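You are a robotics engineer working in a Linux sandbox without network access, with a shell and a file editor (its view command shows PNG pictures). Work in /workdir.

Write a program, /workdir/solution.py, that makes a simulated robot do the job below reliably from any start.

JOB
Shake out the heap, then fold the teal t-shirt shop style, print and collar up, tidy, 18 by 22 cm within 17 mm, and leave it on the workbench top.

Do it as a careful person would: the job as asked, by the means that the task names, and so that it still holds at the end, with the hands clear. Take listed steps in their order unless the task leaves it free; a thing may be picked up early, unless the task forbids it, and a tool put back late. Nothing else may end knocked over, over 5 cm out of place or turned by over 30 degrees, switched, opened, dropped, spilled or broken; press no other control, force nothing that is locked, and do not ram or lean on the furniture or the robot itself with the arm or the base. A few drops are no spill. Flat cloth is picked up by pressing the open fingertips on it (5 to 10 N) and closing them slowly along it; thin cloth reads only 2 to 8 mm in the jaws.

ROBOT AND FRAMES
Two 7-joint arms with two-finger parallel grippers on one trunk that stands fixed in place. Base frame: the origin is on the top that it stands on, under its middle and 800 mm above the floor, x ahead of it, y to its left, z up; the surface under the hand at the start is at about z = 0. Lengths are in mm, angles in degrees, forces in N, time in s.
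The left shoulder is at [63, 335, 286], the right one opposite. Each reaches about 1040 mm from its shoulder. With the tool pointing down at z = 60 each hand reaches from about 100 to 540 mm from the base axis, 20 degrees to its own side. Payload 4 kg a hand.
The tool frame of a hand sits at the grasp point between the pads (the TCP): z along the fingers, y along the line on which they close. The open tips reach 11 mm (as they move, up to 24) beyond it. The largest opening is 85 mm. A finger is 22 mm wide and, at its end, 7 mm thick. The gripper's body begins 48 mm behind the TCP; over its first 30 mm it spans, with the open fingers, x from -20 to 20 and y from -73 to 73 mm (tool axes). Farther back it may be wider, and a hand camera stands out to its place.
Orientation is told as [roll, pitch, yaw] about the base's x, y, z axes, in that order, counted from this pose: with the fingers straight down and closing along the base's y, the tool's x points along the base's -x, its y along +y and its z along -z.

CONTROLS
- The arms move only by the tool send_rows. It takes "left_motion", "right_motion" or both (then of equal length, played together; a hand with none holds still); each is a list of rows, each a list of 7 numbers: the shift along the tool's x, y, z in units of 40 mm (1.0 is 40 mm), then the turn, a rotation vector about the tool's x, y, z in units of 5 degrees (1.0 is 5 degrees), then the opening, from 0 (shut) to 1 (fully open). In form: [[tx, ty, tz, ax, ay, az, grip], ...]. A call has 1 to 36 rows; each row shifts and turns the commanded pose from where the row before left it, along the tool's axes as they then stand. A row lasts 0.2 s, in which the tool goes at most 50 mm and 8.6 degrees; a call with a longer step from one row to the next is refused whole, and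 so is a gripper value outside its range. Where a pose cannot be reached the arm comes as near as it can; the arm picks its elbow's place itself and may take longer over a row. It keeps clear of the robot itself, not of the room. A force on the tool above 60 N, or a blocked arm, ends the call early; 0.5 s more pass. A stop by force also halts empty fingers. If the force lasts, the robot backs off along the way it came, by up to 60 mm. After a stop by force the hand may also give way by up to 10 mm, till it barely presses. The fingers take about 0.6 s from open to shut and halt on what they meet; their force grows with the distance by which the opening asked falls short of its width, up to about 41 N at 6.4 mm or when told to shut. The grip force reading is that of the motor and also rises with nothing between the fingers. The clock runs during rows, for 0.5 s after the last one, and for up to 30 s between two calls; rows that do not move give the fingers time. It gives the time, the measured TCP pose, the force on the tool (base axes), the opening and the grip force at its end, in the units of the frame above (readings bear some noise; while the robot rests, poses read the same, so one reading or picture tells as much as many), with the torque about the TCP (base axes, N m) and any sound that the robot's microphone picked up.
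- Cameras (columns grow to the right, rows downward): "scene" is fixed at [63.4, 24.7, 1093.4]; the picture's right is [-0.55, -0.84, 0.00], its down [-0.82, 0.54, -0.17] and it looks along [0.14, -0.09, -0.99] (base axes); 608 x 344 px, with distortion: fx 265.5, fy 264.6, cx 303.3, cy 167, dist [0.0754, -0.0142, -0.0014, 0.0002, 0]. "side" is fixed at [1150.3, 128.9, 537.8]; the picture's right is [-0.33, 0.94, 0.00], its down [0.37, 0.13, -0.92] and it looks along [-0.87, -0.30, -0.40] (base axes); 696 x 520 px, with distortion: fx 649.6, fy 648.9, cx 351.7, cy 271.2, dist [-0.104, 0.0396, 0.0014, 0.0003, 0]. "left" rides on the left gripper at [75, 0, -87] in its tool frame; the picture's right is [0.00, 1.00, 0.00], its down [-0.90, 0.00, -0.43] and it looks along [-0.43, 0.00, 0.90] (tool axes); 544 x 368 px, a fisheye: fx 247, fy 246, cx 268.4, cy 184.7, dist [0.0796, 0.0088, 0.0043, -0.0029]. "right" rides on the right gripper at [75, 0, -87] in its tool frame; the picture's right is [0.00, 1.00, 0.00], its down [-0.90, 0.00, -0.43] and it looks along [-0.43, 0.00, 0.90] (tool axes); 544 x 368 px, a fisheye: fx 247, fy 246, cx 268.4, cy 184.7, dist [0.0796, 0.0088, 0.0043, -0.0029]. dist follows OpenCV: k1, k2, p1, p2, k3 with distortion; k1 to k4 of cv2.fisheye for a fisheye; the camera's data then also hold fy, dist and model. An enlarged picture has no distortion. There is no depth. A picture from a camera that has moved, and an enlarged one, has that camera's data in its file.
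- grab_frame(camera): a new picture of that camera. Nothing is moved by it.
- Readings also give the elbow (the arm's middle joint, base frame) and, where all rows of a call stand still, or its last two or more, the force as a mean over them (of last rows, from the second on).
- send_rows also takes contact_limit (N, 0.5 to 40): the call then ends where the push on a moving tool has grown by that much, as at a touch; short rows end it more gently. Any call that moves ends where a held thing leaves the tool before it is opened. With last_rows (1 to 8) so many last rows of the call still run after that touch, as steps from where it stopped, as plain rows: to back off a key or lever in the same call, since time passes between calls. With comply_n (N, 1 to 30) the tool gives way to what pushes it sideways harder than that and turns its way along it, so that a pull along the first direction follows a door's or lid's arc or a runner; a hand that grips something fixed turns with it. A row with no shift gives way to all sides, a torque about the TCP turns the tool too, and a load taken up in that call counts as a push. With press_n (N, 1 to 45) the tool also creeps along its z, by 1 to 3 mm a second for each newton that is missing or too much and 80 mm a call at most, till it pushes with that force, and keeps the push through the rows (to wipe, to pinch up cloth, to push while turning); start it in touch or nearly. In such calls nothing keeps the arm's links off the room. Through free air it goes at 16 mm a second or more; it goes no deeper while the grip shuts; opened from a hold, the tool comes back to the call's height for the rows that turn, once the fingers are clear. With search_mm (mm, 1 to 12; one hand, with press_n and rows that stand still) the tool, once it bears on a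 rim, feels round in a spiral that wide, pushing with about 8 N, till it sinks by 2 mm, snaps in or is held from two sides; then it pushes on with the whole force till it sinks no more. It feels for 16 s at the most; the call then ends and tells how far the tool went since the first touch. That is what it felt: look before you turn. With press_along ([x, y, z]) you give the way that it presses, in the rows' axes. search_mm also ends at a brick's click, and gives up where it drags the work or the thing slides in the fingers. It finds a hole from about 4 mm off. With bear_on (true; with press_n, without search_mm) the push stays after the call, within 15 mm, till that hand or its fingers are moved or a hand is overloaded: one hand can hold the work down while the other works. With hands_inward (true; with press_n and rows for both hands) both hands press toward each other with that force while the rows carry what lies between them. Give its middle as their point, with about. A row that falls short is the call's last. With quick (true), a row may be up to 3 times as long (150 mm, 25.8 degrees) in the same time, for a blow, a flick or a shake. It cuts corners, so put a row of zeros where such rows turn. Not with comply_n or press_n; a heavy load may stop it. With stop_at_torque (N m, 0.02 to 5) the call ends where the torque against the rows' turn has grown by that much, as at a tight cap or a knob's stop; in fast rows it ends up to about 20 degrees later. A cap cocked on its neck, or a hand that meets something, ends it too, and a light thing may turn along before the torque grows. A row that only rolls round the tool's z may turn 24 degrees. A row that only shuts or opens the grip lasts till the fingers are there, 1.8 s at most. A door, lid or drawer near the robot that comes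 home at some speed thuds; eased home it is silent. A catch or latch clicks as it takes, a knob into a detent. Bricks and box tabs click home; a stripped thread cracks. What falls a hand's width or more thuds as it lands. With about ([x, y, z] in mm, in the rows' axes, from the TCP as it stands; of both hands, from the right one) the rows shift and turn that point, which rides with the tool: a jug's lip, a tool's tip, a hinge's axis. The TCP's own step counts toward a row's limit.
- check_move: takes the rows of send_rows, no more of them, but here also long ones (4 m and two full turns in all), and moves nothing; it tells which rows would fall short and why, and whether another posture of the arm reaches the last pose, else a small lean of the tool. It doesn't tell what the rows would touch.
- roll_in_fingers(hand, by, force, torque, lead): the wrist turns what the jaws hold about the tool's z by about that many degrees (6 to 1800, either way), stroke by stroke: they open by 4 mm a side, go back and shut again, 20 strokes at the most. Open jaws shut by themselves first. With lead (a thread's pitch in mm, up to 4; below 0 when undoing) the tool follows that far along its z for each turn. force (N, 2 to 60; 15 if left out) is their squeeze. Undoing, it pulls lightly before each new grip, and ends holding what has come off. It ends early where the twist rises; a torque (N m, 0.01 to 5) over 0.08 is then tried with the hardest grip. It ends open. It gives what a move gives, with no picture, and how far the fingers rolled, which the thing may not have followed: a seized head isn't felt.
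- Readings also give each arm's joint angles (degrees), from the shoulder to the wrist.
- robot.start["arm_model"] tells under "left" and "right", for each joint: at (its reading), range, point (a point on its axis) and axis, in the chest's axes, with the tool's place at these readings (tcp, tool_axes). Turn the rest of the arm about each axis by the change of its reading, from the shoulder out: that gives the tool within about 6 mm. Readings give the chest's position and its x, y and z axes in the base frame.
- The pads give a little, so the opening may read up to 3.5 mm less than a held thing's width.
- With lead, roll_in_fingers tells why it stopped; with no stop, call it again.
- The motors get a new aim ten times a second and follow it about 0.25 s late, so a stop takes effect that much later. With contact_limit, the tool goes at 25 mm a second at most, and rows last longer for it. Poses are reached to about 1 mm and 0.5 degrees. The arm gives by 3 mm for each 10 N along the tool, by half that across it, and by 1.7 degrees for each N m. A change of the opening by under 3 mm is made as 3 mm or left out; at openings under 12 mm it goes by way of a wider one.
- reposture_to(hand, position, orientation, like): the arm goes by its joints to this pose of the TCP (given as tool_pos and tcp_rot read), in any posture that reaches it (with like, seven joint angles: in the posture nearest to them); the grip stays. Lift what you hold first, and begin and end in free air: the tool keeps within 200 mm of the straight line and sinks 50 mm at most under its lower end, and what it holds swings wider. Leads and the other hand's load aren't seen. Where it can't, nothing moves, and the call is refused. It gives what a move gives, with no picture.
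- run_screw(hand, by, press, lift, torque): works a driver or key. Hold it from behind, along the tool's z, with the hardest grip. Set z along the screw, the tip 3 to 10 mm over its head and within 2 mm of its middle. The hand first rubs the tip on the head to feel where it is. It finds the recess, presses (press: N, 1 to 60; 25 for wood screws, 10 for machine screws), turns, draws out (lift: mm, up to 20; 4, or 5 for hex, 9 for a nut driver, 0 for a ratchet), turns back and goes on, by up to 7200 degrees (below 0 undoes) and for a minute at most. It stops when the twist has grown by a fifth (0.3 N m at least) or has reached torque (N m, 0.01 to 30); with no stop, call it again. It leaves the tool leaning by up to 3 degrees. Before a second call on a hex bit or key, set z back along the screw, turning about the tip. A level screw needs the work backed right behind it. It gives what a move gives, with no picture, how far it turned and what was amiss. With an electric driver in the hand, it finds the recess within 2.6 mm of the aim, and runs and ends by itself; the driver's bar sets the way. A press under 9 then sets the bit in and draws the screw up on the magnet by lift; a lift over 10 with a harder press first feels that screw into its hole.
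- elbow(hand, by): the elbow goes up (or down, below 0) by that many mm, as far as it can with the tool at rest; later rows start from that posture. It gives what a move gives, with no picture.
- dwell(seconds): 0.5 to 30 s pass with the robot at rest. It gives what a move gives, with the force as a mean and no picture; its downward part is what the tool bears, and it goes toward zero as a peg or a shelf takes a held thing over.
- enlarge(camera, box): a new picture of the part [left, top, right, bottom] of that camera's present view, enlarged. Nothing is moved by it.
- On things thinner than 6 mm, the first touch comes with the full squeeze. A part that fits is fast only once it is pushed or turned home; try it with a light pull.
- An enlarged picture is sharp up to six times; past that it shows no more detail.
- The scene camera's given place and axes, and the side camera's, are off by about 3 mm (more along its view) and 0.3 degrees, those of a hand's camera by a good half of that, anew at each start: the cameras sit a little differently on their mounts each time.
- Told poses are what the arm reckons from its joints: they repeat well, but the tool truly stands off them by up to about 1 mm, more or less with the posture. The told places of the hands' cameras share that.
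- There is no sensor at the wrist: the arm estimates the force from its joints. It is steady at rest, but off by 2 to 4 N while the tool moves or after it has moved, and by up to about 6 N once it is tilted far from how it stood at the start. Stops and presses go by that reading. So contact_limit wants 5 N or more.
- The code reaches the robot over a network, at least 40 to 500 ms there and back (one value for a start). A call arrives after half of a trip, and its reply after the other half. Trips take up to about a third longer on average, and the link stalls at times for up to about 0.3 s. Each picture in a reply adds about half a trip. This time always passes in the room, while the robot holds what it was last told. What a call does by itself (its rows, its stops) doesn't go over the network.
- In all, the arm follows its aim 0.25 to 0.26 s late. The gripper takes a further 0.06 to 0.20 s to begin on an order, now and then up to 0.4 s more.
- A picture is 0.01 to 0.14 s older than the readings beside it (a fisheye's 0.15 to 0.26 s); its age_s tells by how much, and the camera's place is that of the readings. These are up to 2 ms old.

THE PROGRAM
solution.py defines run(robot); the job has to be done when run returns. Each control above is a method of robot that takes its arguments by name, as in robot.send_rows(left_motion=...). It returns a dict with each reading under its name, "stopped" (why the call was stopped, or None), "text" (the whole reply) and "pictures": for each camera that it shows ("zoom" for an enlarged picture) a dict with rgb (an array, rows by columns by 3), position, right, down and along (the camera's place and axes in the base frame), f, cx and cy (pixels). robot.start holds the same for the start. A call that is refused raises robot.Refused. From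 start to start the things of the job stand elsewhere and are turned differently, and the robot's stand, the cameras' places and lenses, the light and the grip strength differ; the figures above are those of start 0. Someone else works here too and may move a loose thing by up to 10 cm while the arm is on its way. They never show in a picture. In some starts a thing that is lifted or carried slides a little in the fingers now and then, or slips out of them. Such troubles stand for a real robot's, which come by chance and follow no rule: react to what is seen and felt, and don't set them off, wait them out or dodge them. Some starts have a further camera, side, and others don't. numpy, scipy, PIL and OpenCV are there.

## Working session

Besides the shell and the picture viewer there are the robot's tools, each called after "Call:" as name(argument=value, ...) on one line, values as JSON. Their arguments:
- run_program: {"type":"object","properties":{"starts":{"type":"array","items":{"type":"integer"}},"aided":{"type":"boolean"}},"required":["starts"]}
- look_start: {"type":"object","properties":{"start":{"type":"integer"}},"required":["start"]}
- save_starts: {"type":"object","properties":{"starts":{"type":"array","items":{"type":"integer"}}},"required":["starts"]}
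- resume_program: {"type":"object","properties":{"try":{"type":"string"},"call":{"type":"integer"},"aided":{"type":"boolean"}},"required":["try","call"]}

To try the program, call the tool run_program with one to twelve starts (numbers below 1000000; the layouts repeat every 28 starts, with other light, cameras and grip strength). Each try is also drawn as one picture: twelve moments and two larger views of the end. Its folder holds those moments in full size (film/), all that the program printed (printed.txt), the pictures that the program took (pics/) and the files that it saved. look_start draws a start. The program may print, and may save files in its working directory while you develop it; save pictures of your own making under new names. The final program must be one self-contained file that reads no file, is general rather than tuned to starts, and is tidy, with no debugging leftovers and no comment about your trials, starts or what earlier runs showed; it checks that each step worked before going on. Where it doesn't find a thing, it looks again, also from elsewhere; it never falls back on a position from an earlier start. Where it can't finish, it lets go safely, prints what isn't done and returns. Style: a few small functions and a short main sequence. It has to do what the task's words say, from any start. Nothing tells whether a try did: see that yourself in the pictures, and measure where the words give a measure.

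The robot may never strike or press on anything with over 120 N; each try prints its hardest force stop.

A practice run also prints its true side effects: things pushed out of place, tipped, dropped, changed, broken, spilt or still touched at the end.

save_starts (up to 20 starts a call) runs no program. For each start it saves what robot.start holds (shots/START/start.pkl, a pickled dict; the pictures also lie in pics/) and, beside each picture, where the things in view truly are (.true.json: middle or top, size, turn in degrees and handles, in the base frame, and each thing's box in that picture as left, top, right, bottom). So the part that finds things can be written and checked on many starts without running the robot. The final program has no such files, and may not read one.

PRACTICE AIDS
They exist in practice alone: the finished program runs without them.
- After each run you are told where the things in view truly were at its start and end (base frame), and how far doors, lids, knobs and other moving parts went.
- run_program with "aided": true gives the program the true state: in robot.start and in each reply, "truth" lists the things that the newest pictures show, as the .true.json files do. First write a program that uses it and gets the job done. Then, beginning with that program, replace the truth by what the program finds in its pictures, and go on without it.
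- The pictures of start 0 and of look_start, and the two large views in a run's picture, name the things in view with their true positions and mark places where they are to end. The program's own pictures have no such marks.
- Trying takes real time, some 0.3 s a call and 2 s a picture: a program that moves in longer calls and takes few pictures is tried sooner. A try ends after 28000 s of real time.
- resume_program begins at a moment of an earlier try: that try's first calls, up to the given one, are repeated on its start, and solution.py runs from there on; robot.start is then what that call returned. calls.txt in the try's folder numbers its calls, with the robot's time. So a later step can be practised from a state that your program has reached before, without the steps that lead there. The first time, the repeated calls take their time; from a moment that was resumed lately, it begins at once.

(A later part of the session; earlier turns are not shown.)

```bash
cd /workdir && cat dev/shirt.py dev/paths.py dev/plan.py
```

```text
# ---------------------------------------------------------------- the shirt

def both_sides(half):
    half = np.array(half, float)
    return np.vstack([half, half[::-1] * [-1, 1]])


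COLLAR, HEM, SIDE = 13.0, -418.0, 155.0
INSET, TIP_INSET = 26.0, 32.0    # how far inside an edge or a tip the cloth is held
OUTLINE = both_sides([(10, -3), (30, 0), (52, COLLAR), (62, 4), (143, -34), (200, -72), (249, -115),
                      (189, -187), (SIDE, -170), (SIDE, HEM)])
RIM = along(OUTLINE, 6)
BODY = RIM[np.where(RIM[:, 1] > -190, np.abs(RIM[:, 0]) < 120, True)]
HEM_END, SHOULDERS = RIM[RIM[:, 1] < -300], RIM[RIM[:, 1] > -60]
LETTERING = np.mgrid[-64:65:4, -220:-175:3].reshape(2, -1).T
COVER = np.vstack([along(OUTLINE, 50), np.mgrid[-90:91:60, -360:-59:60].reshape(2, -1).T])


class Sight:
    """The shirt's silhouette on the bench. The scene camera counts only where no hand's camera sees."""

    def __init__(self, view, middle):
        self.grid = Grid(middle, 1020, 2)
        teal, seen, light = np.zeros((3, self.grid.count, self.grid.count), np.float32)
        for rgb, clear, close in view.layers(self.grid, 4):
            weight = clear * (1.0 if close else 0.01)
            teal, seen, light = teal + weight * is_teal(rgb), seen + weight, light + weight * rgb[..., 0]
        self.take(largest_part(grow(grow(teal > 0.6 * seen, 4), -4)))
        if self.area:
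            self.hidden = (seen[grow(self.mask, 4) & ~self.mask] == 0).mean()
            light /= seen + 1e-6
            self.printed = grow(self.mask, -2) & (light > 1.8 * np.median(light[self.mask]))

    def take(self, mask):
        self.mask, self.area = mask, mask.sum() * self.grid.cell ** 2
        self.depth = cv2.GaussianBlur(depth_in(mask), (0, 0), 1) * self.grid.cell
        if self.area:
            self.middle = self.grid.xy[mask].mean(0)
            self.rim = self.grid.xy[mask & ~grow(mask, -1)]
            self.hull = cv2.convexHull(self.rim.astype(np.float32))[:, 0].astype(float)

    def depth_at(self, xy):
        cells = self.grid.cells(xy).astype(np.float32).reshape(1, -1, 2)
        return cv2.remap(self.depth, cells, None, cv2.INTER_LINEAR, borderMode=cv2.BORDER_REPLICATE)[0]

    def print_area(self):
        return self.printed.sum() * self.grid.cell ** 2

    def shows_lettering(self, frame):
        return self.grid.read(self.printed, place(frame, LETTERING)).mean() > 0.08

    def fit(self, points, guess=None):
        """The frame in which most of some outline points lie on the silhouette's edge."""
        guesses = self.guesses() if guess is None else [guess]
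        fits = [least_squares(lambda f: self.depth_at(place(f, points)), frame, loss="arctan", f_scale=7,
                              jac=lambda f: self.slopes(f, points), max_nfev=25) for frame in guesses]
        return min(fits, key=lambda fit: fit.cost).x

    def slopes(self, frame, points):
        steps = np.diag([1, 1, 0.3])
        return np.stack([(self.depth_at(place(frame + d, points)) - self.depth_at(place(frame - d, points)))
                         / (2 * d.sum()) for d in steps], -1)

    def guesses(self):
        coarse = cv2.GaussianBlur(self.mask.astype(np.float32), (0, 0), 4)[::3, ::3]
        edges = 0.004 * coarse - cv2.Laplacian(coarse, -1)
        centre, found = np.array([0, HEM / 2]), []
        for angle in range(0, 360, 4):
            turned = place(np.array([0.0, 0.0, angle]), np.vstack([OUTLINE, (0, 0)]) - centre)
            stencil = np.zeros((101, 101), np.float32)
            cv2.fillPoly(stencil, [np.rint(turned[:-1] / (3 * self.grid.cell) + 50).astype(np.int32)], 1)
            _, score, _, cell = cv2.minMaxLoc(cv2.filter2D(edges, -1, stencil, borderType=cv2.BORDER_CONSTANT))
            found.append((score, *(self.grid.place(3 * np.array(cell)) + turned[-1]), angle))
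        return np.array(sorted(found, reverse=True))[:8, 1:]

    def matches(self, frame, points):
        """The share of some outline points that lie on the silhouette's edge."""
        return (np.abs(self.depth_at(place(frame, points))) < 11).mean()

    def edge(self, frame, mark):
        """The place to pinch the rim near a mark (a point and the way outward there)."""
        point, outward = place(frame, mark[:1])[0], place(frame * (0, 0, 1), mark[1:])[0]
        offsets = self.rim - point
        score = offsets @ outward - (offsets @ across(outward)) ** 2 / 40 - 3 * over(norm(offsets) - 60)
        return self.rim[np.argmax(score)] - INSET * outward

    def bounds(self, frame):
        """The silhouette's lowest and highest x and y in a frame."""
        rim = within(frame, self.rim)
        return rim.min(0), rim.max(0)

    def squared(self, frame):
        """The frame, near a given one, along the sides of the silhouette's rectangle."""
        angle = frame[2] + wrap(cv2.minAreaRect(self.hull.astype(np.float32))[2] - frame[2], 90)
        low, high = self.bounds(np.array([0, 0, angle]))
        return np.append(place(np.array([0, 0, angle]), [((low[0] + high[0]) / 2, high[1] - COLLAR)])[0], angle)

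    def tip(self, point):
        """A place to pinch the tip of cloth at a point of the rim, and the way that the tip points."""
        near = self.grid.xy[self.mask & (norm(self.grid.xy - point) < 45)]
        outward = unit(point - near.mean(0))
        return point - TIP_INSET * outward, outward

    def tips(self):
        """Corners of the silhouette, each with how blunt it is."""
        cover = cv2.GaussianBlur(self.mask.astype(np.float32), (0, 0), 20 / self.grid.cell)
        corners, found = self.hull, []
        while len(corners):
            blunt = self.grid.read(cover, corners)
            found.append((corners[np.argmin(blunt)], blunt.min()))
            corners = corners[norm(corners - found[-1][0]) > 50]
        return found

    def corners(self, frame, near, reach):
        """How to pinch the silhouette's corners near a point of a frame and near its mirror image, if both are there."""
        found = []
        for point in place(frame, near * np.array([(1, 1), (-1, 1)])):
            corner, blunt = min(self.tips(), key=lambda tip: norm(tip[0] - point) + 300 * tip[1])
            if norm(corner - point) > reach or blunt > 0.42:
                return None
            found.append(self.tip(corner))
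        return found

    def ends(self):
        """The two points of the silhouette that lie farthest apart."""
        distance = norm(self.hull[:, None] - self.hull)
        return self.hull[list(np.unravel_index(np.argmax(distance), distance.shape))]


# ---------------------------------------------------------------- paths, in the cloth's frame

WIDTH, LENGTH, TOLERANCE = 180.0, 220.0, 17.0
CREASE = 87.0    # where the sides are folded; the last fold widens the shirt a little
STRIP, HANG = 480.0, 540.0    # the shirt's length when it hangs from a tip, and the hand's height then
SIDE_BEND, TOP_BEND = 9.0, 18.0    # cloth that a fold's bend takes up
MIRROR = np.array([-1, 1])

# Marks: places on the outline, each with the way outward there.
SLEEVE = np.array([(245, -112), (1, 0)])
HEM_CORNER = np.array([(SIDE, HEM), (0.71, -0.71)])
HEM_SIDE = np.array([(SIDE, HEM + 20), (1, 0)])
SHOULDER = np.array([(80, -4), (0.42, 0.91)])


def grips_at(*marks):
    return np.array([point - TIP_INSET * outward for point, outward in marks])


def laying(grips, shape, dip=0):
    """Both hands' paths from where the cloth hangs from two grips to where it lies drawn out.

    With a dip, that much of its low end is first laid the other way round, which turns the sleeves outward.
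    """
    onward = across(unit(grips[0] - grips[1]))
    onward *= np.sign((grips[0] - shape.mean(0)) @ onward)
    length = grips[0] @ onward - (shape @ onward).min()
    hang = length + 30
    steps = [(hang - dip, hang), (hang - 0.85 * dip, length - 20), (hang, length - dip)] if dip else []
    steps += [(hang, hang), (length - 20,) * 2, *((length * share,) * 2 for share in (0.72, 0.48, 0.24)), (0, 10)]
    behind, heights = np.transpose(steps)
    return at(grips[:, None] - behind[:, None] * onward, heights)


def turning(start, end):
    """Both hands' paths between two pairs of places, as if they held a bar, and the bar's turn on the way."""
    share = np.linspace(0, 1, 6)[1:-1, None]
    first, last = (pair[0][..., None, :] - pair[1][..., None, :] for pair in (start, end))
    turns = wrap(heading(last) - heading(first)) * share[:, 0]
    span = (1 - share) * norm(first[..., :2])[..., None] + share * norm(last[..., :2])[..., None]
    half = at(span * toward(heading(first) + turns), 0) / 2
    middle = sum(weight * (pair[0] + pair[1])[..., None, :] / 2 for weight, pair in ((1 - share, start), (share, end)))
    return middle + half, middle - half, turns


def arc(start, end, landing):
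    angles = np.linspace(0.5, np.pi, 7)
    share = (1 - np.cos(angles)) / 2
    heights = 0.42 * norm(np.subtract(end, start)) * np.sin(angles) + landing * share
    return np.vstack([at(start, 0), at(np.add(start, share[:, None] * np.subtract(end, start)), heights)])


LAND, PULL = (12, 16, 22), 0


def side_fold(grips, crease):
    """The paths that fold a side over along x = crease."""
    return [arc((x, y), (2 * crease - x + np.sign(crease) * SIDE_BEND, y), LAND[int(y > -200)]) for x, y in grips]


def top_fold(grips):
    """The paths that fold the collar's end down onto the hem."""
    paths = np.array([arc((x, y), (x, 2 * (COLLAR - LENGTH) - y - TOP_BEND), LAND[2]) for x, y in grips])
    paths[:, -1, 1] -= PULL
    return paths


FOLDS = [*(side_fold(grips_at(SLEEVE, HEM_SIDE) * (side, 1), side * CREASE) for side in (1, -1)),
         top_fold(grips_at(SHOULDER, SHOULDER * MIRROR))]
HEM_GRIPS = grips_at(HEM_CORNER, HEM_CORNER * MIRROR)
SWEPT = np.vstack([COVER, [(x, COLLAR + 35) for x in (-130, 0, 130)], [(x, HEM - 45) for x in (-80, 0, 80)]])


# ---------------------------------------------------------------- choosing places

POST = np.array([-35.0, 0.0])    # the mast, seen from above, where it passes the wrists
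LEANS = np.mgrid[-30:61:15, 0:29:14].reshape(2, -1).T    # outward, and with the wrist to the arm's own side
SQUARE_LEANS = np.mgrid[-33:34:11, -20:21:20].reshape(2, -1).T    # of a fold's pinch: its lean, and its swivel


def other(hand):
    return HANDS[1 - HANDS.index(hand)]


def keep_off(distance, least):
    return 20 * over(least - 15 - distance) + 7 * over(least - distance) + 0.5 * over(least + 50 - distance)


def lean_cost(lean, height):
    return lean * np.where(height < 100, 0.6, 0.2) + 5 * over(lean - 32 - height / 4)


class Planner:
    """Costs, roughly in mm of shortfall, of places for the hands and the cloth.

    Rough costs see the arms from above; they pick the few places for which the arms' links are worked out.
    """

    def __init__(self, arms, bench):
        self.arms, self.bench = arms, bench
        self.foot = {h: np.array([at(shoulder, 0), shoulder]) for h, shoulder in arms.shoulder.items()}
        radius, height, lean = np.meshgrid(np.arange(5, 1500, 10), np.arange(0, 640, 20), np.arange(-35, 71, 5),
                                           indexing="ij")
        shoulder, ahead = arms.shoulder["left"], np.array([1.0, 0.0])
        strain = arm_links(shoulder, at(shoulder[:2] + radius[..., None] * ahead, height), lean[..., None] * ahead)[1]
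        self.table = (3 * strain + lean_cost(np.abs(lean), height)).min(-1)

    def extent(self, hand, tips):
        """How far out the arm reaches, seen from above: near its base the wrist lies beyond the fingers."""
        offset = (tips - self.arms.shoulder[hand])[..., :2]
        return self.arms.shoulder[hand][:2] + unit(offset) * np.maximum(norm(offset), 275)[..., None]

    def tight(self, hand, tips):
        """The cost of places for the fingers: near things on the bench, the robot's feet or the bench's rim."""
        room, inland = self.bench.room_at(tips), self.bench.inland_at(tips)
        low = 3 * over(48 - room) + 0.7 * over(80 - room) + keep_off(norm(tips[..., :2]), 115)
        return (np.where(tips[..., 2] < 140, low, 4 * over(40 - inland))
                + keep_off(norm((tips - self.arms.shoulder[hand])[..., :2]), 150)
                + 8 * over(np.abs(self.arms.bearing(hand, tips)) - 135))

    def effort(self, hand, tips):
        """The rough cost of places for one hand."""
        shoulder, extent = self.arms.shoulder[hand], self.extent(hand, tips)
        radius = np.minimum(norm((tips - shoulder)[..., :2]), 1490)
        mast, base = (gap(post, shoulder, extent) for post in (POST, self.arms.shoulder[other(hand)]))
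        return (self.table[(radius / 10).astype(int), np.rint(tips[..., 2] / 20).astype(int)] + self.tight(hand, tips)
                + keep_off(mast, 110) + keep_off(base, 135) + 4 * over(-50 - self.bench.inland_at(extent)))

    def crowding(self, left, right):
        """The rough cost of the arms' nearness to each other."""
        a, b = (self.arms.shoulder[h][:2] for h in HANDS)
        left, right = self.extent("left", left), self.extent("right", right)

        def parted(p, q, start, end):
            return ((p - start) * across(end - start)).sum(-1) * ((q - start) * across(end - start)).sum(-1) < 0

        distance = np.minimum(gap(left, b, right), gap(right, a, left))
        return 7 * over(140 - np.where(parted(a, left, b, right) & parted(b, right, a, left), -distance, distance))

    def posture(self, hand, tips, leans):
        """An arm's links for places and leans of its fingers, and the cost of that."""
        links, strain = arm_links(self.arms.shoulder[hand], tips, leans)
        return links, (4 * strain + 15 * over(strain - 20) + lean_cost(norm(leans), tips[..., 2]) + self.tight(hand, tips)
                       + keep_off(apart(links, MAST), 105) + keep_off(apart(links, self.foot[other(hand)]), 125)
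                       + 4 * over(-90 - self.bench.inland_at(links[..., 1, :])))

    def leaning(self, paths, square=False):
        """The costs along a path for each hand, and how the hands then lean to keep clear of each other.

        A square pinch at a path's start closes along the path, so the hand can only lean to the side there.
        """
        leans, links, costs, each = [], [], [], np.arange(paths[0].size // 3)
        for hand, path in zip(HANDS, paths):
            shoulder = self.arms.shoulder[hand]
            outward = unit((path - shoulder)[..., None, :2])
            lean = LEANS[:, :1] * outward - np.sign(shoulder[1]) * LEANS[:, 1:] * across(outward)
            if square:
                aside = heading(path[..., -1:, :] - path[..., :1, :]) + 90
                lean[..., 0, :, :] = SQUARE_LEANS[:, :1] * toward(aside + SQUARE_LEANS[:, 1])
            leans.append(lean.reshape(len(each), -1, 2))
            for found, value in zip((links, costs), self.posture(hand, path.reshape(-1, 1, 3), leans[-1])):
                found.append(value)
        picks = [cost.argmin(1) for cost in costs]
        for i in (1, 0, 1):
            fixed = each, picks[1 - i]
            total = costs[i] + costs[1 - i][fixed][:, None] + keep_off(apart(links[i], links[1 - i][fixed][:, None]), 125)
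            picks[i] = total.argmin(1)
        return total.min(1).reshape(paths[0].shape[:-1]), [lean[each, pick] for lean, pick in zip(leans, picks)]

    def paths(self, left, right, rough=False, square=False):
        """The cost of one path for each hand: its worst point, and a little of the rest."""
        if rough:
            cost = 0.5 * (self.effort("left", left) + self.effort("right", right)) + 0.1 * self.crowding(left, right)
        else:
            cost = self.leaning((left, right), square)[0]
        return cost.max(-1) + 0.3 * cost.mean(-1)

    def folding(self, frames, paths, rough=False):
        """The cost of a fold's two paths in a frame, when they are shared out among the hands in the better way."""
        paths = [place(frames, path[[0, 2, 4, 5, -1]]) for path in paths]
        return np.minimum(*(self.paths(*order, rough, square=True) for order in (paths, paths[::-1])))

    def cramped(self, points, margin=15):
        """The cost of cloth that lies at some points: worst against the robot, milder near anything else."""
        posts = np.min([norm(points - post[:2]) for post in (MAST[0], *self.arms.shoulder.values())], 0)
        short = over(margin - self.bench.room_at(points))
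        return 2 * short.max(-1) + 5 * short.mean(-1) + 10 * over(72 - posts.min(-1))

    def places(self, shape, cost, margin=15, count=300):
        """Good frames for cloth of some shape, several at each angle, with their costs."""
        spots = self.bench.grid.xy[::4, ::4].reshape(-1, 2)
        spots, found = spots[(self.bench.room_at(spots) > 0) & (norm(spots - (250, 0)) < 800)], []
        for angle in np.arange(-180, 180, 7.5):
            cramped = self.cramped(place(at(spots, angle), shape), margin)
            free = np.argsort(cramped)[:max(20, (cramped < 300).sum())]
            frames = at(spots[free], angle)
            rough = cramped[free] + cost(frames, True)
            found += [(rough[i] + 15 * rank, *frames[i]) for rank, i in enumerate(np.argsort(rough)[:20])]
        frames = np.array(sorted(found))[:count, 1:]
        return frames, self.cramped(place(frames, shape), margin) + cost(frames, False)

    def fold_places(self):
        """The frames in which the flat shirt can best be folded, with their costs."""
        frames, costs = self.places(SWEPT, lambda frames, rough: sum(self.folding(frames, f, rough) for f in FOLDS), count=400)
        best = np.argsort(costs)[:150]
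        return frames[best], costs[best]

    def lay(self, frames, paths, held=None, rough=False):
        """The cost of taking cloth that is held at two places to two paths in a frame, and along them."""
        ways, turn = [place(frames, path[[0, -6, -4, -2, -1]]) for path in paths], 0
        if held is not None:
            *leads, turns = turning(at(held, 200), [way[..., 0, :] for way in ways])
            ways, turn = [np.concatenate(parts, -2) for parts in zip(leads, ways)], np.abs(turns[..., -1])
        return self.paths(*ways, rough) + 0.15 * turn + 0.05 * self.crowding(*ways).max(-1)

    def sleeve_hand(self):
        """The hand that had best hold the shirt's own left side."""
        frames, costs = self.fold_places()
        left, right = ((costs + self.lay(frames, laying(HEM_GRIPS[::step], COVER))).min() for step in (-1, 1))
        note(f"sleeve hand {left:.0f} {right:.0f} best place {frames[0].round()} {costs[0]:.0f}")
        return "left" if left < right else "right"

    def strip(self, hand, start, head_hand):
        """Where one hand hangs and shakes the shirt, and the frame in which it then draws it out."""
        def cost(frames, rough):
            ends = {h: place(frames, [(0, 0 if h == head_hand else 30 - STRIP, 0)]) for h in HANDS}
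            drawing = self.effort(hand, place(frames, [(0, -STRIP, 300), (0, -STRIP / 2, 160), (0, 0, 0)])).max(-1)
            return (self.paths(*ends.values(), rough) + drawing + 0.1 * self.crowding(*ends.values())[..., 0]
                    + 0.05 * norm(ends[other(head_hand)][..., 0, :2] - start))

        frames, costs = self.places([(0, y) for y in np.linspace(-STRIP, -60, 6)], cost, 110)
        frame = frames[np.argmin(costs)]
        tail = place(frame, [(0, -STRIP)])[0]
        spots = self.bench.grid.xy[::3, ::3].reshape(-1, 2)
        spots = spots[self.bench.room_at(spots) > 0]
        ways = np.concatenate([np.linspace(end, spots, 7, axis=1)[:, 1:] for end in (start, tail)], 1)
        costs = (self.effort(hand, at(spots, HANG)) + self.effort(hand, at(ways, 300)).max(-1)
                 + self.cramped(ways, 100) + 0.1 * norm(spots - start) + 0.2 * norm(spots - tail))
        return spots[np.argmin(costs)], frame

    def grip(self, hand, way, outward, turns=0, beside=None, square=False):
        """A way of poses with its yaws, and its first lean, chosen for a pinch. The other hand's way may lie beside it."""
        swivel, lean = (grid.ravel() for grid in np.meshgrid(np.arange(-90, 91, 10), np.arange(-35, 36, 2.5)))
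        middles = self.arms.bearing(hand, way) + 180
        yaw = middles[0] + wrap(heading(outward) + np.array([[90], [-90]]) + swivel - middles[0])
        ways = pose(way[:, :3], yaw[..., None] + turns, way[:, 4:6])
        ways[..., 0, 4:6] = lean[:, None] * toward(yaw)
        links, cost = self.posture(hand, way[0, :3], ways[..., 0, 4:6])
        twists, cameras = np.abs(ways[..., 3] - middles), camera_link(ways)
        cost += 0.8 * np.abs(swivel) + square * 8 * over(np.abs(swivel) - 15)
        cost += 0.05 * twists.max(-1) + 0.5 * over(twists.max(-1) - 150) + 5 * over(twists[..., 0] - 150)
        cost += sum(2 * over(105 - apart(cameras, post).min(-1)) for post in (MAST, *self.foot.values()))
        knuckles = 60 * toward(ways[..., [0, -1], 3] + 90)
        cost += sum(over(15 - self.bench.room_at(way[[0, -1], :2] + side * knuckles)).max(-1) for side in (1, -1)) / 2
        if beside is not None:
            arm = arm_links(self.arms.shoulder[other(hand)], beside[:, :3], beside[:, 4:6])[0]
            cost += keep_off(apart(links, arm[0]), 125) + keep_off(apart(cameras, arm).min(-1), 80)
            cost += keep_off(apart(cameras, camera_link(beside)).min(-1), 65)
        note(f"grip {hand} cost {cost.min():.0f} swivel {swivel[np.argmin(cost) % len(swivel)]} lean {lean[np.argmin(cost) % len(lean)]}")
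        return ways[np.unravel_index(np.argmin(cost), cost.shape)]

    def ways(self, paths, outwards, turns=0, square=False):
        """The poses of both hands along paths that begin with a pinch."""
        aside = heading(paths[1] - paths[0])
        ways = {h: pose(path, yaw, lean)
                for h, path, yaw, lean in zip(HANDS, paths, (aside, aside + 180), self.leaning(paths, square)[1])}
        for i in (0, 1, 0):
            ways[HANDS[i]] = self.grip(HANDS[i], ways[HANDS[i]], outwards[i], turns, ways[HANDS[1 - i]], square)
        return ways

    def viewpoints(self, target, turn):
        """Poses from which the hands' cameras see a place, for the hands that can get there."""
        offsets = np.vstack([r * toward(np.arange(turn, turn + 360, 20)) for r in (100, 170, 240, 310, 380)])
        tips = np.vstack([at(target + offsets, z) for z in (330, 380, 430)])
        leans = unit(target - tips[:, :2]) * np.degrees(np.arctan(norm(target - tips[:, :2]) / tips[:, 2]))[:, None]
        plain = 0.5 * (430 - tips[:, 2]) + 2 * over(norm(leans) - 22) + 0.3 * over(-self.bench.room_at(tips) - 60)
        costs = {}
        for hand in HANDS:
            shoulder = self.arms.shoulder[hand]
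            links, strain = arm_links(shoulder, tips, leans)
            wrists = links[:, 1]
            clear = np.minimum(gap(POST, shoulder, wrists), gap(POST, wrists, tips))
            costs[hand] = (plain + 10 * strain + 5 * over(185 - clear) + 0.02 * norm((tips - shoulder)[:, :2])
                           + 5 * over(230 - gap(self.arms.shoulder[other(hand)], wrists, tips)))
        both = (costs["left"][:, None] + costs["right"] + 4 * self.crowding(tips[:, None], tips)
                + 3 * over(280 - norm(tips[:, None, :2] - tips[:, :2])))
        picks = dict(zip(HANDS, np.unravel_index(np.argmin(both), both.shape)))
        if both.min() > 260:
            hand = min(HANDS, key=lambda h: costs[h].min())
            picks = {hand: np.argmin(costs[hand])}
        poses = {}
        for hand, i in picks.items():
            middle = self.arms.bearing(hand, tips[i]) + 180
            twist = wrap(heading(leans[i]) + 180 - middle)
            poses[hand] = pose(tips[i], middle + (twist if abs(twist) < 150 else wrap(twist, 180)), leans[i], OPEN)
        return poses

    def parking(self, hand, busy):
        """A resting pose clear of the places that the other hand goes to."""
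        shoulder = self.arms.shoulder[hand]
        spots = at(shoulder[:2] + 330 * toward(np.sign(shoulder[1]) * np.arange(-50, 101, 10)), 330)[:, None]
        apart = np.minimum(gap(spots, self.arms.shoulder[other(hand)], busy), gap(busy, shoulder, spots)).min(-1)
        costs = (3 * over(280 - apart) + 0.4 * over(-self.bench.room_at(spots[:, 0]))
                 + 0.05 * norm(spots[:, 0] - self.arms.now(hand)[:3]))
        spot = spots[np.argmin(costs), 0]
        return self.arms.reach(hand, spot, self.arms.bearing(hand, spot) + 180)
```

```bash
cd /workdir && cat dev/act.py dev/main.py
```

```text
# ---------------------------------------------------------------- handling the cloth

LIMIT = 380    # the highest cost of a step that is still tried
DIP, LAY_LEAN, FOLD_LEAN = 0, 0, 0
RELEASE = (1, 1, 18), (2, 4, 36), (4, 8, 36), (30, 28, 36), (30, 130, 36)


def shortening(opening):
    """How far the fingertips draw back as they open."""
    return 13.3 * (opening / OPEN) ** 2.8


class Worker:
    def __init__(self, robot):
        self.robot, self.arms, self.bench = robot, Arms(robot), Bench()
        self.planner = Planner(self.arms, self.bench)
        self.cloth = None
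        self.tried = []

    def travel(self, goals, busy=None):
        """Takes empty hands to their goals. A hand without one is parked clear of the other's places."""
        arms, planner = self.arms, self.planner
        busy = np.array([p[:3] for p in goals.values()]) if busy is None else busy
        goals = {h: goals[h] if h in goals else planner.parking(h, busy) for h in HANDS}
        first, second = sorted(HANDS, key=lambda h: planner.crowding(
            *(goals[h][:3] if each == h else arms.now(each)[:3] for each in HANDS)))
        if not arms.swing(first, goals[first]):
            arms.swing(second, planner.parking(second, np.linspace(arms.now(first), goals[first], 5)[:, :3]))
            if not arms.swing(first, goals[first]):
                arms.circle(first, goals[first])
        if not arms.swing(second, goals[second]):
            arms.circle(second, goals[second])

    def view_of(self, target, turn=0):
        goals = self.planner.viewpoints(target, turn)
        self.travel(goals)
        self.arms.follow({h: [p] for h, p in goals.items()})
        return View([self.robot.grab_frame(camera=c)["pictures"][c] for c in ("scene", *goals)], self.arms.bodies())

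    def survey(self):
        """Finds the shirt and maps the bare bench around it and between the arms."""
        pictures = self.robot.start["pictures"]
        first = View([pictures[c] for c in ("scene", *HANDS)], self.arms.bodies())
        self.cloth = self.bench.find_cloth(first)
        if self.cloth is not None:
            self.bench.add(first, self.cloth)
        second = self.view_of(np.array([280.0, 0.0]))
        self.cloth = self.bench.find_cloth(second) if self.cloth is None else self.cloth
        sight = self.look()
        self.bench.add(second, self.cloth)
        return sight

    def look(self):
        for attempt, elsewhere in enumerate([(300, 0), (400, 450), (400, -450), (100, 750), (100, -750), (300, 0)]):
            with contextlib.suppress(Trouble):
                view = self.view_of(np.array(elsewhere, float) if self.cloth is None else self.cloth, 7 * attempt)
                self.cloth = self.bench.find_cloth(view)
                sight = None if self.cloth is None else Sight(view, self.cloth)
                if sight and sight.area > 12000 and sight.hidden < 0.08 + 0.1 * attempt:
                    self.cloth = sight.middle
                    self.bench.add(view, self.cloth)
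                    return sight
        raise Unfinished("the shirt is not to be seen")

    def worn(self, spots):
        """A cost that keeps the hands from places where a step has failed."""
        return sum((3 * over(60 - norm(spots[..., :2] - before)) for before in self.tried), 0 * spots[..., 0])

    def reaching(self, corners):
        """The cost of pinching two corners, the first with the left hand."""
        spots = at([spot for spot, _ in corners], 0)
        return self.planner.paths(*spots[:, None]) + 0.1 * self.planner.crowding(*spots) + self.worn(spots).max()

    def pinch(self, ways, outwards, height=18):
        """Presses the open fingertips on the cloth where the ways begin, and closes them along it.

        The finger that stands farther in stays in its place, so that the cloth is not drawn along.
        """
        arms, starts, inward = self.arms, {}, {}
        for (hand, way), outward in zip(ways.items(), outwards):
            closing = toward(way[0, 3] + 90)
            inward[hand] = at(-closing * (outward @ closing) / 2, 0)
            starts[hand] = way[0] + pose(-PINCH * inward[hand], 0, opening=PINCH)
            self.tried.append(way[0, :2])
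        self.travel({h: arms.reach(h, at(p, 150), p[3], p[4:6], PINCH) for h, p in starts.items()},
                    np.vstack([*ways.values()])[:, :3])
        arms.follow({h: [p + pose(UP * z, 0) for z in (110, 85, 65, 48, 32, height)] for h, p in starts.items()})
        for hand, p in starts.items():
            if not arms.follow({hand: [p - pose(UP * 14, 0)]}, step=5, contact_limit=6):
                raise Trouble("the fingers did not meet the bench")
        openings = np.append(np.linspace(PINCH, 0, 9)[1:], 0)
        rises = shortening(PINCH) - shortening(openings) - 1.1
        arms.follow({h: arms.now(h) + pose(np.outer(PINCH - openings, inward[h]) + np.outer(rises, UP), 0,
                                           opening=openings - PINCH) for h in ways})
        if not all(arms.holds(h) for h in ways):
            raise Trouble("the fingers closed on nothing")
        del self.tried[-len(ways):]

    def carry(self, ways, part=slice(None), **options):
        """Takes the hands along a part of their ways, leaning them further where the arms' reach needs it."""
        return self.arms.follow({h: [self.arms.reach(h, p[:3], p[3], p[4:6]) for p in way[part]]
                                 for h, way in ways.items()}, **options)

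    def set_down(self, ways, first, lean, step):
        """Takes the hands to the ends of their ways and lets go. They lean so that the held edge falls onward."""
        onward = unit(sum(way[-1, :2] - way[-3, :2] for way in ways.values()))
        for way in ways.values():
            extra = np.clip(lean + way[-1, 4:6] @ onward, 0, lean)
            way[-3:, 4:6] -= np.outer((0.3, 0.7, 1), extra * onward)
        self.carry(ways, slice(first, None), step=step)
        self.release(list(ways), onward)

    def release(self, hands, onward):
        """Opens the fingers, slips them off the cloth's edge and lifts them."""
        ways = {}
        for hand in hands:
            p = self.arms.now(hand)
            rise = 0.4 * np.abs(p[4:6] @ toward(p[3] + 90))
            ways[hand] = [self.arms.reach(hand, p[:3] + at(onward[:2] * ahead, up + rise), p[3], p[4:6], opening)
                          for ahead, up, opening in RELEASE]
        with contextlib.suppress(Trouble):
            self.arms.follow(ways, step=30)

    def shake(self, hands, stroke, times):
        down = {h: np.append(self.arms.tool(h)[1].T @ (-stroke * UP / 40), [0, 0, 0, 0]) for h in hands}
        stopped = self.arms.send({h: [row.tolist(), (-row).tolist()] * times for h, row in down.items()}, quick=True)
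        if stopped:
            raise Trouble(stopped)

    def let_go(self, hand):
        p = self.arms.now(hand)
        with contextlib.suppress(Trouble):
            self.arms.follow({hand: [self.arms.reach(hand, at(p, z), p[3], p[4:6], PINCH)
                                     for z in (p[2] + 2, p[2] + 4, p[2] + 6, max(p[2] + 8, 200))]})

    def put_down(self):
        """Lets go of whatever is held, low over the bare bench, and lifts the hands."""
        arms = self.arms
        first, last = sorted(HANDS, key=lambda h: (arms.holds(h), self.bench.room_at(arms.now(h))))
        self.let_go(first)
        p = arms.now(last)
        if arms.holds(last) and p[2] > 100:
            spots = self.bench.grid.xy[self.bench.room > 60]
            costs = self.planner.effort(last, at(spots, 100)) + 0.3 * norm(spots - p[:2]) + 2 * over(150 - self.bench.room_at(spots))
            self.cloth = spots[np.argmin(costs)]
            above, low = (arms.reach(last, at(self.cloth, z)) for z in (max(p[2], 300), 90))
            arms.swing(first, self.planner.parking(first, np.linspace(p, above, 5)[:, :3]))
            try:
                arms.follow({last: [above, low]})
            except Trouble:
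                arms.swing(last, low)
        self.let_go(last)

    def shake_out(self, sight, tips):
        """Lifts the shirt by one of some tips, shakes it, and draws it out."""
        arms, planner = self.arms, self.planner

        def cost(choice):
            hand, point, blunt = choice
            spot = at(sight.tip(point)[0], 0)
            return planner.effort(hand, spot) + 600 * blunt - 0.3 * norm(point - sight.middle) + self.worn(spot)

        hand, point, _ = min(((h, *tip) for h in HANDS for tip in tips), key=cost)
        spot, outward = sight.tip(point)
        hang, frame = planner.strip(hand, spot, planner.sleeve_hand())
        tail, head = place(frame, [(0, -STRIP), (0, 0)])
        onward = unit(head - tail)
        path = np.array([at(spot, 0), at(spot, 200), at(hang, HANG), at(tail + 40 * onward, STRIP - 60),
                         at(tail + 200 * onward, 240), at(head, 10)])
        if norm(hang - tail) > 150:
            path[3:5, 2] = 250, 150
        bearings = arms.bearing(hand, path)
        first = planner.grip(hand, pose(path, 0), outward, bearings - bearings[0])
        way = {hand: pose(path, planner.grip(hand, first[-1:], onward)[0, 3] + bearings - bearings[-1])}
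        way[hand][:2], way[hand][2, 3] = first[:2], bearings[2] + 180
        self.pinch(way, [outward], 24)
        self.carry(way, slice(1, 3))
        arms.raise_elbows()
        self.shake([hand], 70, 3)
        self.set_down(way, 3, LAY_LEAN, 36)
        self.cloth = (head + tail) / 2

    def stretch(self, ways, first):
        """Draws the hands apart till the cloth is taut, and widens the rest of their ways to suit."""
        arms, span = self.arms, ways["left"][first, :3] - ways["right"][first, :3]
        away = {"left": pose(unit(span), 0), "right": pose(-unit(span), 0)}
        self.carry({h: way + 70 * away[h] for h, way in ways.items()}, [first], step=8, contact_limit=5)
        for hand in HANDS:
            ways[hand][first:] += away[hand] * (norm(arms.now("left")[:2] - arms.now("right")[:2]) - 16 - norm(span)) / 2

    def lay(self, corners, paths, frame, stretch=False):
        """Lifts the shirt by two corners, shakes it, and lays it down along two paths in a frame."""
        spots, outwards = zip(*corners)
        laid = [place(frame, path) for path in paths]
        *leads, turns = turning(at(spots, 200), [path[0] for path in laid])
        turns = np.concatenate([[0, 0], turns, np.full(len(laid[0]), turns[-1] + turns[0])])
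        ways = self.planner.ways([np.vstack([at(spot, 0), at(spot, 120), *parts]) for spot, *parts in zip(spots, leads, laid)],
                                 outwards, turns)
        self.tried.append(frame[:2])
        self.pinch(ways, outwards)
        self.carry(ways, slice(1, 7))
        self.arms.raise_elbows()
        if stretch:
            self.stretch(ways, 6)
            self.carry(ways, [6])
        self.shake(HANDS, 50, 2)
        self.set_down(ways, 7, LAY_LEAN, 35)
        self.tried.pop()
        self.cloth = np.mean([path[-4, :2] for path in laid], 0)

    def spread(self, corners):
        """Holds the shirt taut by two far corners, so that it falls open. Tells whether they were in reach."""
        planner = self.planner
        cost, corners = min(((self.reaching(order), order) for order in (corners, corners[::-1])), key=lambda pair: pair[0])
        if cost > LIMIT:
            return False
        held = np.array([spot for spot, _ in corners])
        shape = np.vstack([along(both_sides([(235, 0), (190, -260), (90, -310)]), 50),
                           np.mgrid[-150:151:75, -225:-74:75].reshape(2, -1).T])
        plans = []
        for side in (1, -1):
            paths = laying(np.array([(side, 0), (-side, 0)]) * min(0.5 * norm(held[0] - held[1]), 200), shape)

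            def cost(frames, rough):
                hem = planner.paths(*(place(frames, [(x * side, -260, 0)]) for x in (132, -132)), rough)
                return planner.lay(frames, paths, held, rough) + np.minimum(hem, 250) + self.worn(frames)

            frames, costs = planner.places(shape, cost, count=120)
            plans.append((costs.min(), frames[np.argmin(costs)], paths))
        cost, frame, paths = min(plans, key=lambda plan: plan[0])
        note(f"spread cost {cost:.0f} goal {frame.round()}")
        self.lay(corners, paths, frame, stretch=True)
        return True

    def lay_by_hem(self, corners, face_up):
        """Lays the shirt out by its hem, on its print if it can. Tells whether that was in reach."""
        planner, plans = self.planner, []
        frames, folding = planner.fold_places()
        for step in (1, -1):
            held, reaching = [spot for spot, _ in corners[::step]], self.reaching(corners[::step])
            for turned_over in (False, True):
                paths = laying(HEM_GRIPS[::-step if turned_over else step], COVER, DIP)
                costs = planner.lay(frames, paths, held) + self.worn(frames)
                best = np.argmin(costs + folding)
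                note(f"option {step} over {turned_over} up {face_up} reach {reaching:.0f} lay {costs[best]:.0f} folding {folding[best]:.0f} goal {frames[best].round()}")
                if max(reaching, costs[best]) < LIMIT:
                    plans.append((reaching + costs[best] + folding[best] + 600 * (turned_over != face_up),
                                  corners[::step], paths, frames[best]))
        if plans:
            note(f"chosen {min(plans, key=lambda plan: plan[0])[3].round()}")
            self.lay(*min(plans, key=lambda plan: plan[0])[1:])
        return bool(plans)

    def fold(self, frame, fold):
        """Pinches the cloth where two paths begin and carries it over along them."""
        paths = [place(frame, path) for path in fold]
        paths = min(paths, paths[::-1], key=lambda order: self.planner.paths(*order, square=True))
        note(f"fold cost {self.planner.paths(*paths, square=True):.0f} from {[p[0, :2].round().tolist() for p in fold]} to {[p[-1, :2].round().tolist() for p in fold]}")
        outwards = [unit(path[0, :2] - path[-1, :2]) for path in paths]
        ways = self.planner.ways(paths, outwards, square=True)
        self.pinch(ways, outwards)
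        self.set_down(ways, 1, FOLD_LEAN, 30)


# ---------------------------------------------------------------- the job

def lies_ready(planner, sight, frame):
    """Whether the shirt lies flat on its print, in a place where it can be folded."""
    low, high = sight.bounds(frame)
    note(f"body {sight.matches(frame, BODY):.2f} low {low.round()} high {high.round()} folding {[round(float(planner.folding(frame, fold))) for fold in FOLDS]}")
    return (sight.matches(frame, BODY) > 0.85 and min(-low[0], high[0]) > SLEEVES and not sight.shows_lettering(frame)
            and max(planner.folding(frame, fold) for fold in FOLDS) < LIMIT)


def tips_to_lift(sight, frame):
    """The silhouette's tips, each with a cost. Plain corners of the shirt come first."""
    known = sight.matches(frame, RIM) > 0.36 and sight.area > 65000
    for point, blunt in sight.tips():
        near = RIM[norm(RIM - within(frame, point)) < 90]
        yield point, blunt - (known and len(near) > 10 and sight.matches(frame, near))


def open_further(worker, sight, frame, drawn_out):
    """One step toward a flat shirt: by the hem, else by the cuffs or the ends, else by one tip. Tells if by one tip."""
    hem = sight.area > 85000 and sight.matches(frame, HEM_END) > 0.65 and sight.corners(frame, HEM_CORNER[0], 55)
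    cuffs = sight.area > 70000 and sight.matches(frame, SHOULDERS) > 0.52 and sight.corners(frame, SLEEVE[0], 110)
    ends = drawn_out and norm(np.subtract(*sight.ends())) > 330 and [sight.tip(point) for point in sight.ends()]
    if hem and worker.lay_by_hem(hem, sight.shows_lettering(frame)):
        return False
    if (cuffs or ends) and worker.spread(cuffs or ends):
        return False
    worker.shake_out(sight, list(tips_to_lift(sight, frame)))
    return True


def flatten(worker, sight):
    """Shakes the shirt out until it lies flat on its print."""
    drawn_out = False
    for _ in range(ROUNDS):
        frame = sight.fit(RIM)
        note(f"area {sight.area} share {sight.matches(frame, RIM):.2f} print {sight.print_area()} folding -", sight, frame)
        if lies_ready(worker.planner, sight, frame):
            return sight, frame
        if worker.arms.reading["time_s"] > DEADLINE:
            break
        try:
            drawn_out = open_further(worker, sight, frame, drawn_out)
        except Trouble as trouble:
            print("Starting a step over:", str(trouble)[:80])
            worker.put_down()
        sight = worker.look()
    raise Unfinished("the shirt does not lie flat")


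def find_again(worker, frame):
    """Looks at the shirt during the folds. Gives its frame, near a given one, and how many folds it shows."""
    sight = worker.look()
    width, length = np.diff(sight.bounds(frame), axis=0)[0]
    made = 3 if length < 330 else 2 if width < 250 else 1 if width < 375 else 0
    frame = sight.squared(frame) if made > 1 else sight.fit(BODY[BODY[:, 0] < 60], frame)
    low, high = sight.bounds(frame)
    note(f"rect {(high - low).round()} made {made} low {low.round()} high {high.round()} fill {sight.area / (high - low).prod():.2f} print {sight.print_area()} frame {frame.round()}", sight, frame)
    return sight, frame, made


def is_tidy(sight, frame, made):
    """Whether the shirt has the shape that it should have after so many folds."""
    low, high = sight.bounds(frame)
    (width, length), fill = high - low, sight.area / (high - low).prod()
    if made < 2:
        return sight.matches(frame, BODY[BODY[:, 0] < 60]) > 0.7 and (made == 0 or abs(high[0] - CREASE) < 28)
    if made == 2:
        return abs(width - WIDTH) < TOLERANCE + 5 and length > 400 and fill > 0.85
    return max(abs(width - WIDTH), abs(length - LENGTH)) < TOLERANCE - 3 and fill > 0.84 and sight.print_area() > 2500


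def next_fold(sight, frame, made):
    """The paths of the next fold: one side onto the back, the other side, then the collar's end onto the hem."""
    def grips(*marks):
        return within(frame, [sight.edge(frame, mark) for mark in marks])

    if made == 0:
        return side_fold(grips(SLEEVE, HEM_SIDE), CREASE)
    if made == 1:
        return side_fold(grips(SLEEVE * MIRROR, HEM_SIDE * MIRROR), sight.bounds(frame)[1][0] - 2 * CREASE - 3)
    return top_fold(grips(SHOULDER, SHOULDER * MIRROR))


def fold_up(worker, sight, frame):
    """Folds the flat shirt, checking each fold. Gives the last look at it and whether it came out right."""
    made = 0
    for _ in range(6):
        try:
            worker.fold(frame, next_fold(sight, frame, made))
        except Trouble as trouble:
            print("Starting a fold over:", str(trouble)[:80])
            worker.put_down()
        sight, frame, made = find_again(worker, frame)
        if not is_tidy(sight, frame, made) and STRICT:
            break
        if made == 3:
            print("Folded to %.0f by %.0f mm." % tuple(np.diff(sight.bounds(frame), axis=0)[0]), is_tidy(sight, frame, made))
            return sight, True
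    return sight, False


def run(robot):
    robot = instrument(robot)
    worker = Worker(robot)
    try:
        sight = worker.survey()
        for _ in range(ATTEMPTS):
            sight, done = fold_up(worker, *flatten(worker, sight))
            note("end", robot.grab_frame(camera="side") and None) if "side" in robot.start["pictures"] else 0
            if done:
                return
        raise Unfinished("the folds did not come out tidy")
    except (Trouble, Unfinished) as trouble:
        print("Not done:", str(trouble)[:80])
        worker.put_down()


ROUNDS, ATTEMPTS, DEADLINE, SLEEVES, STRICT = 12, 4, 1e9, 180, 1
```

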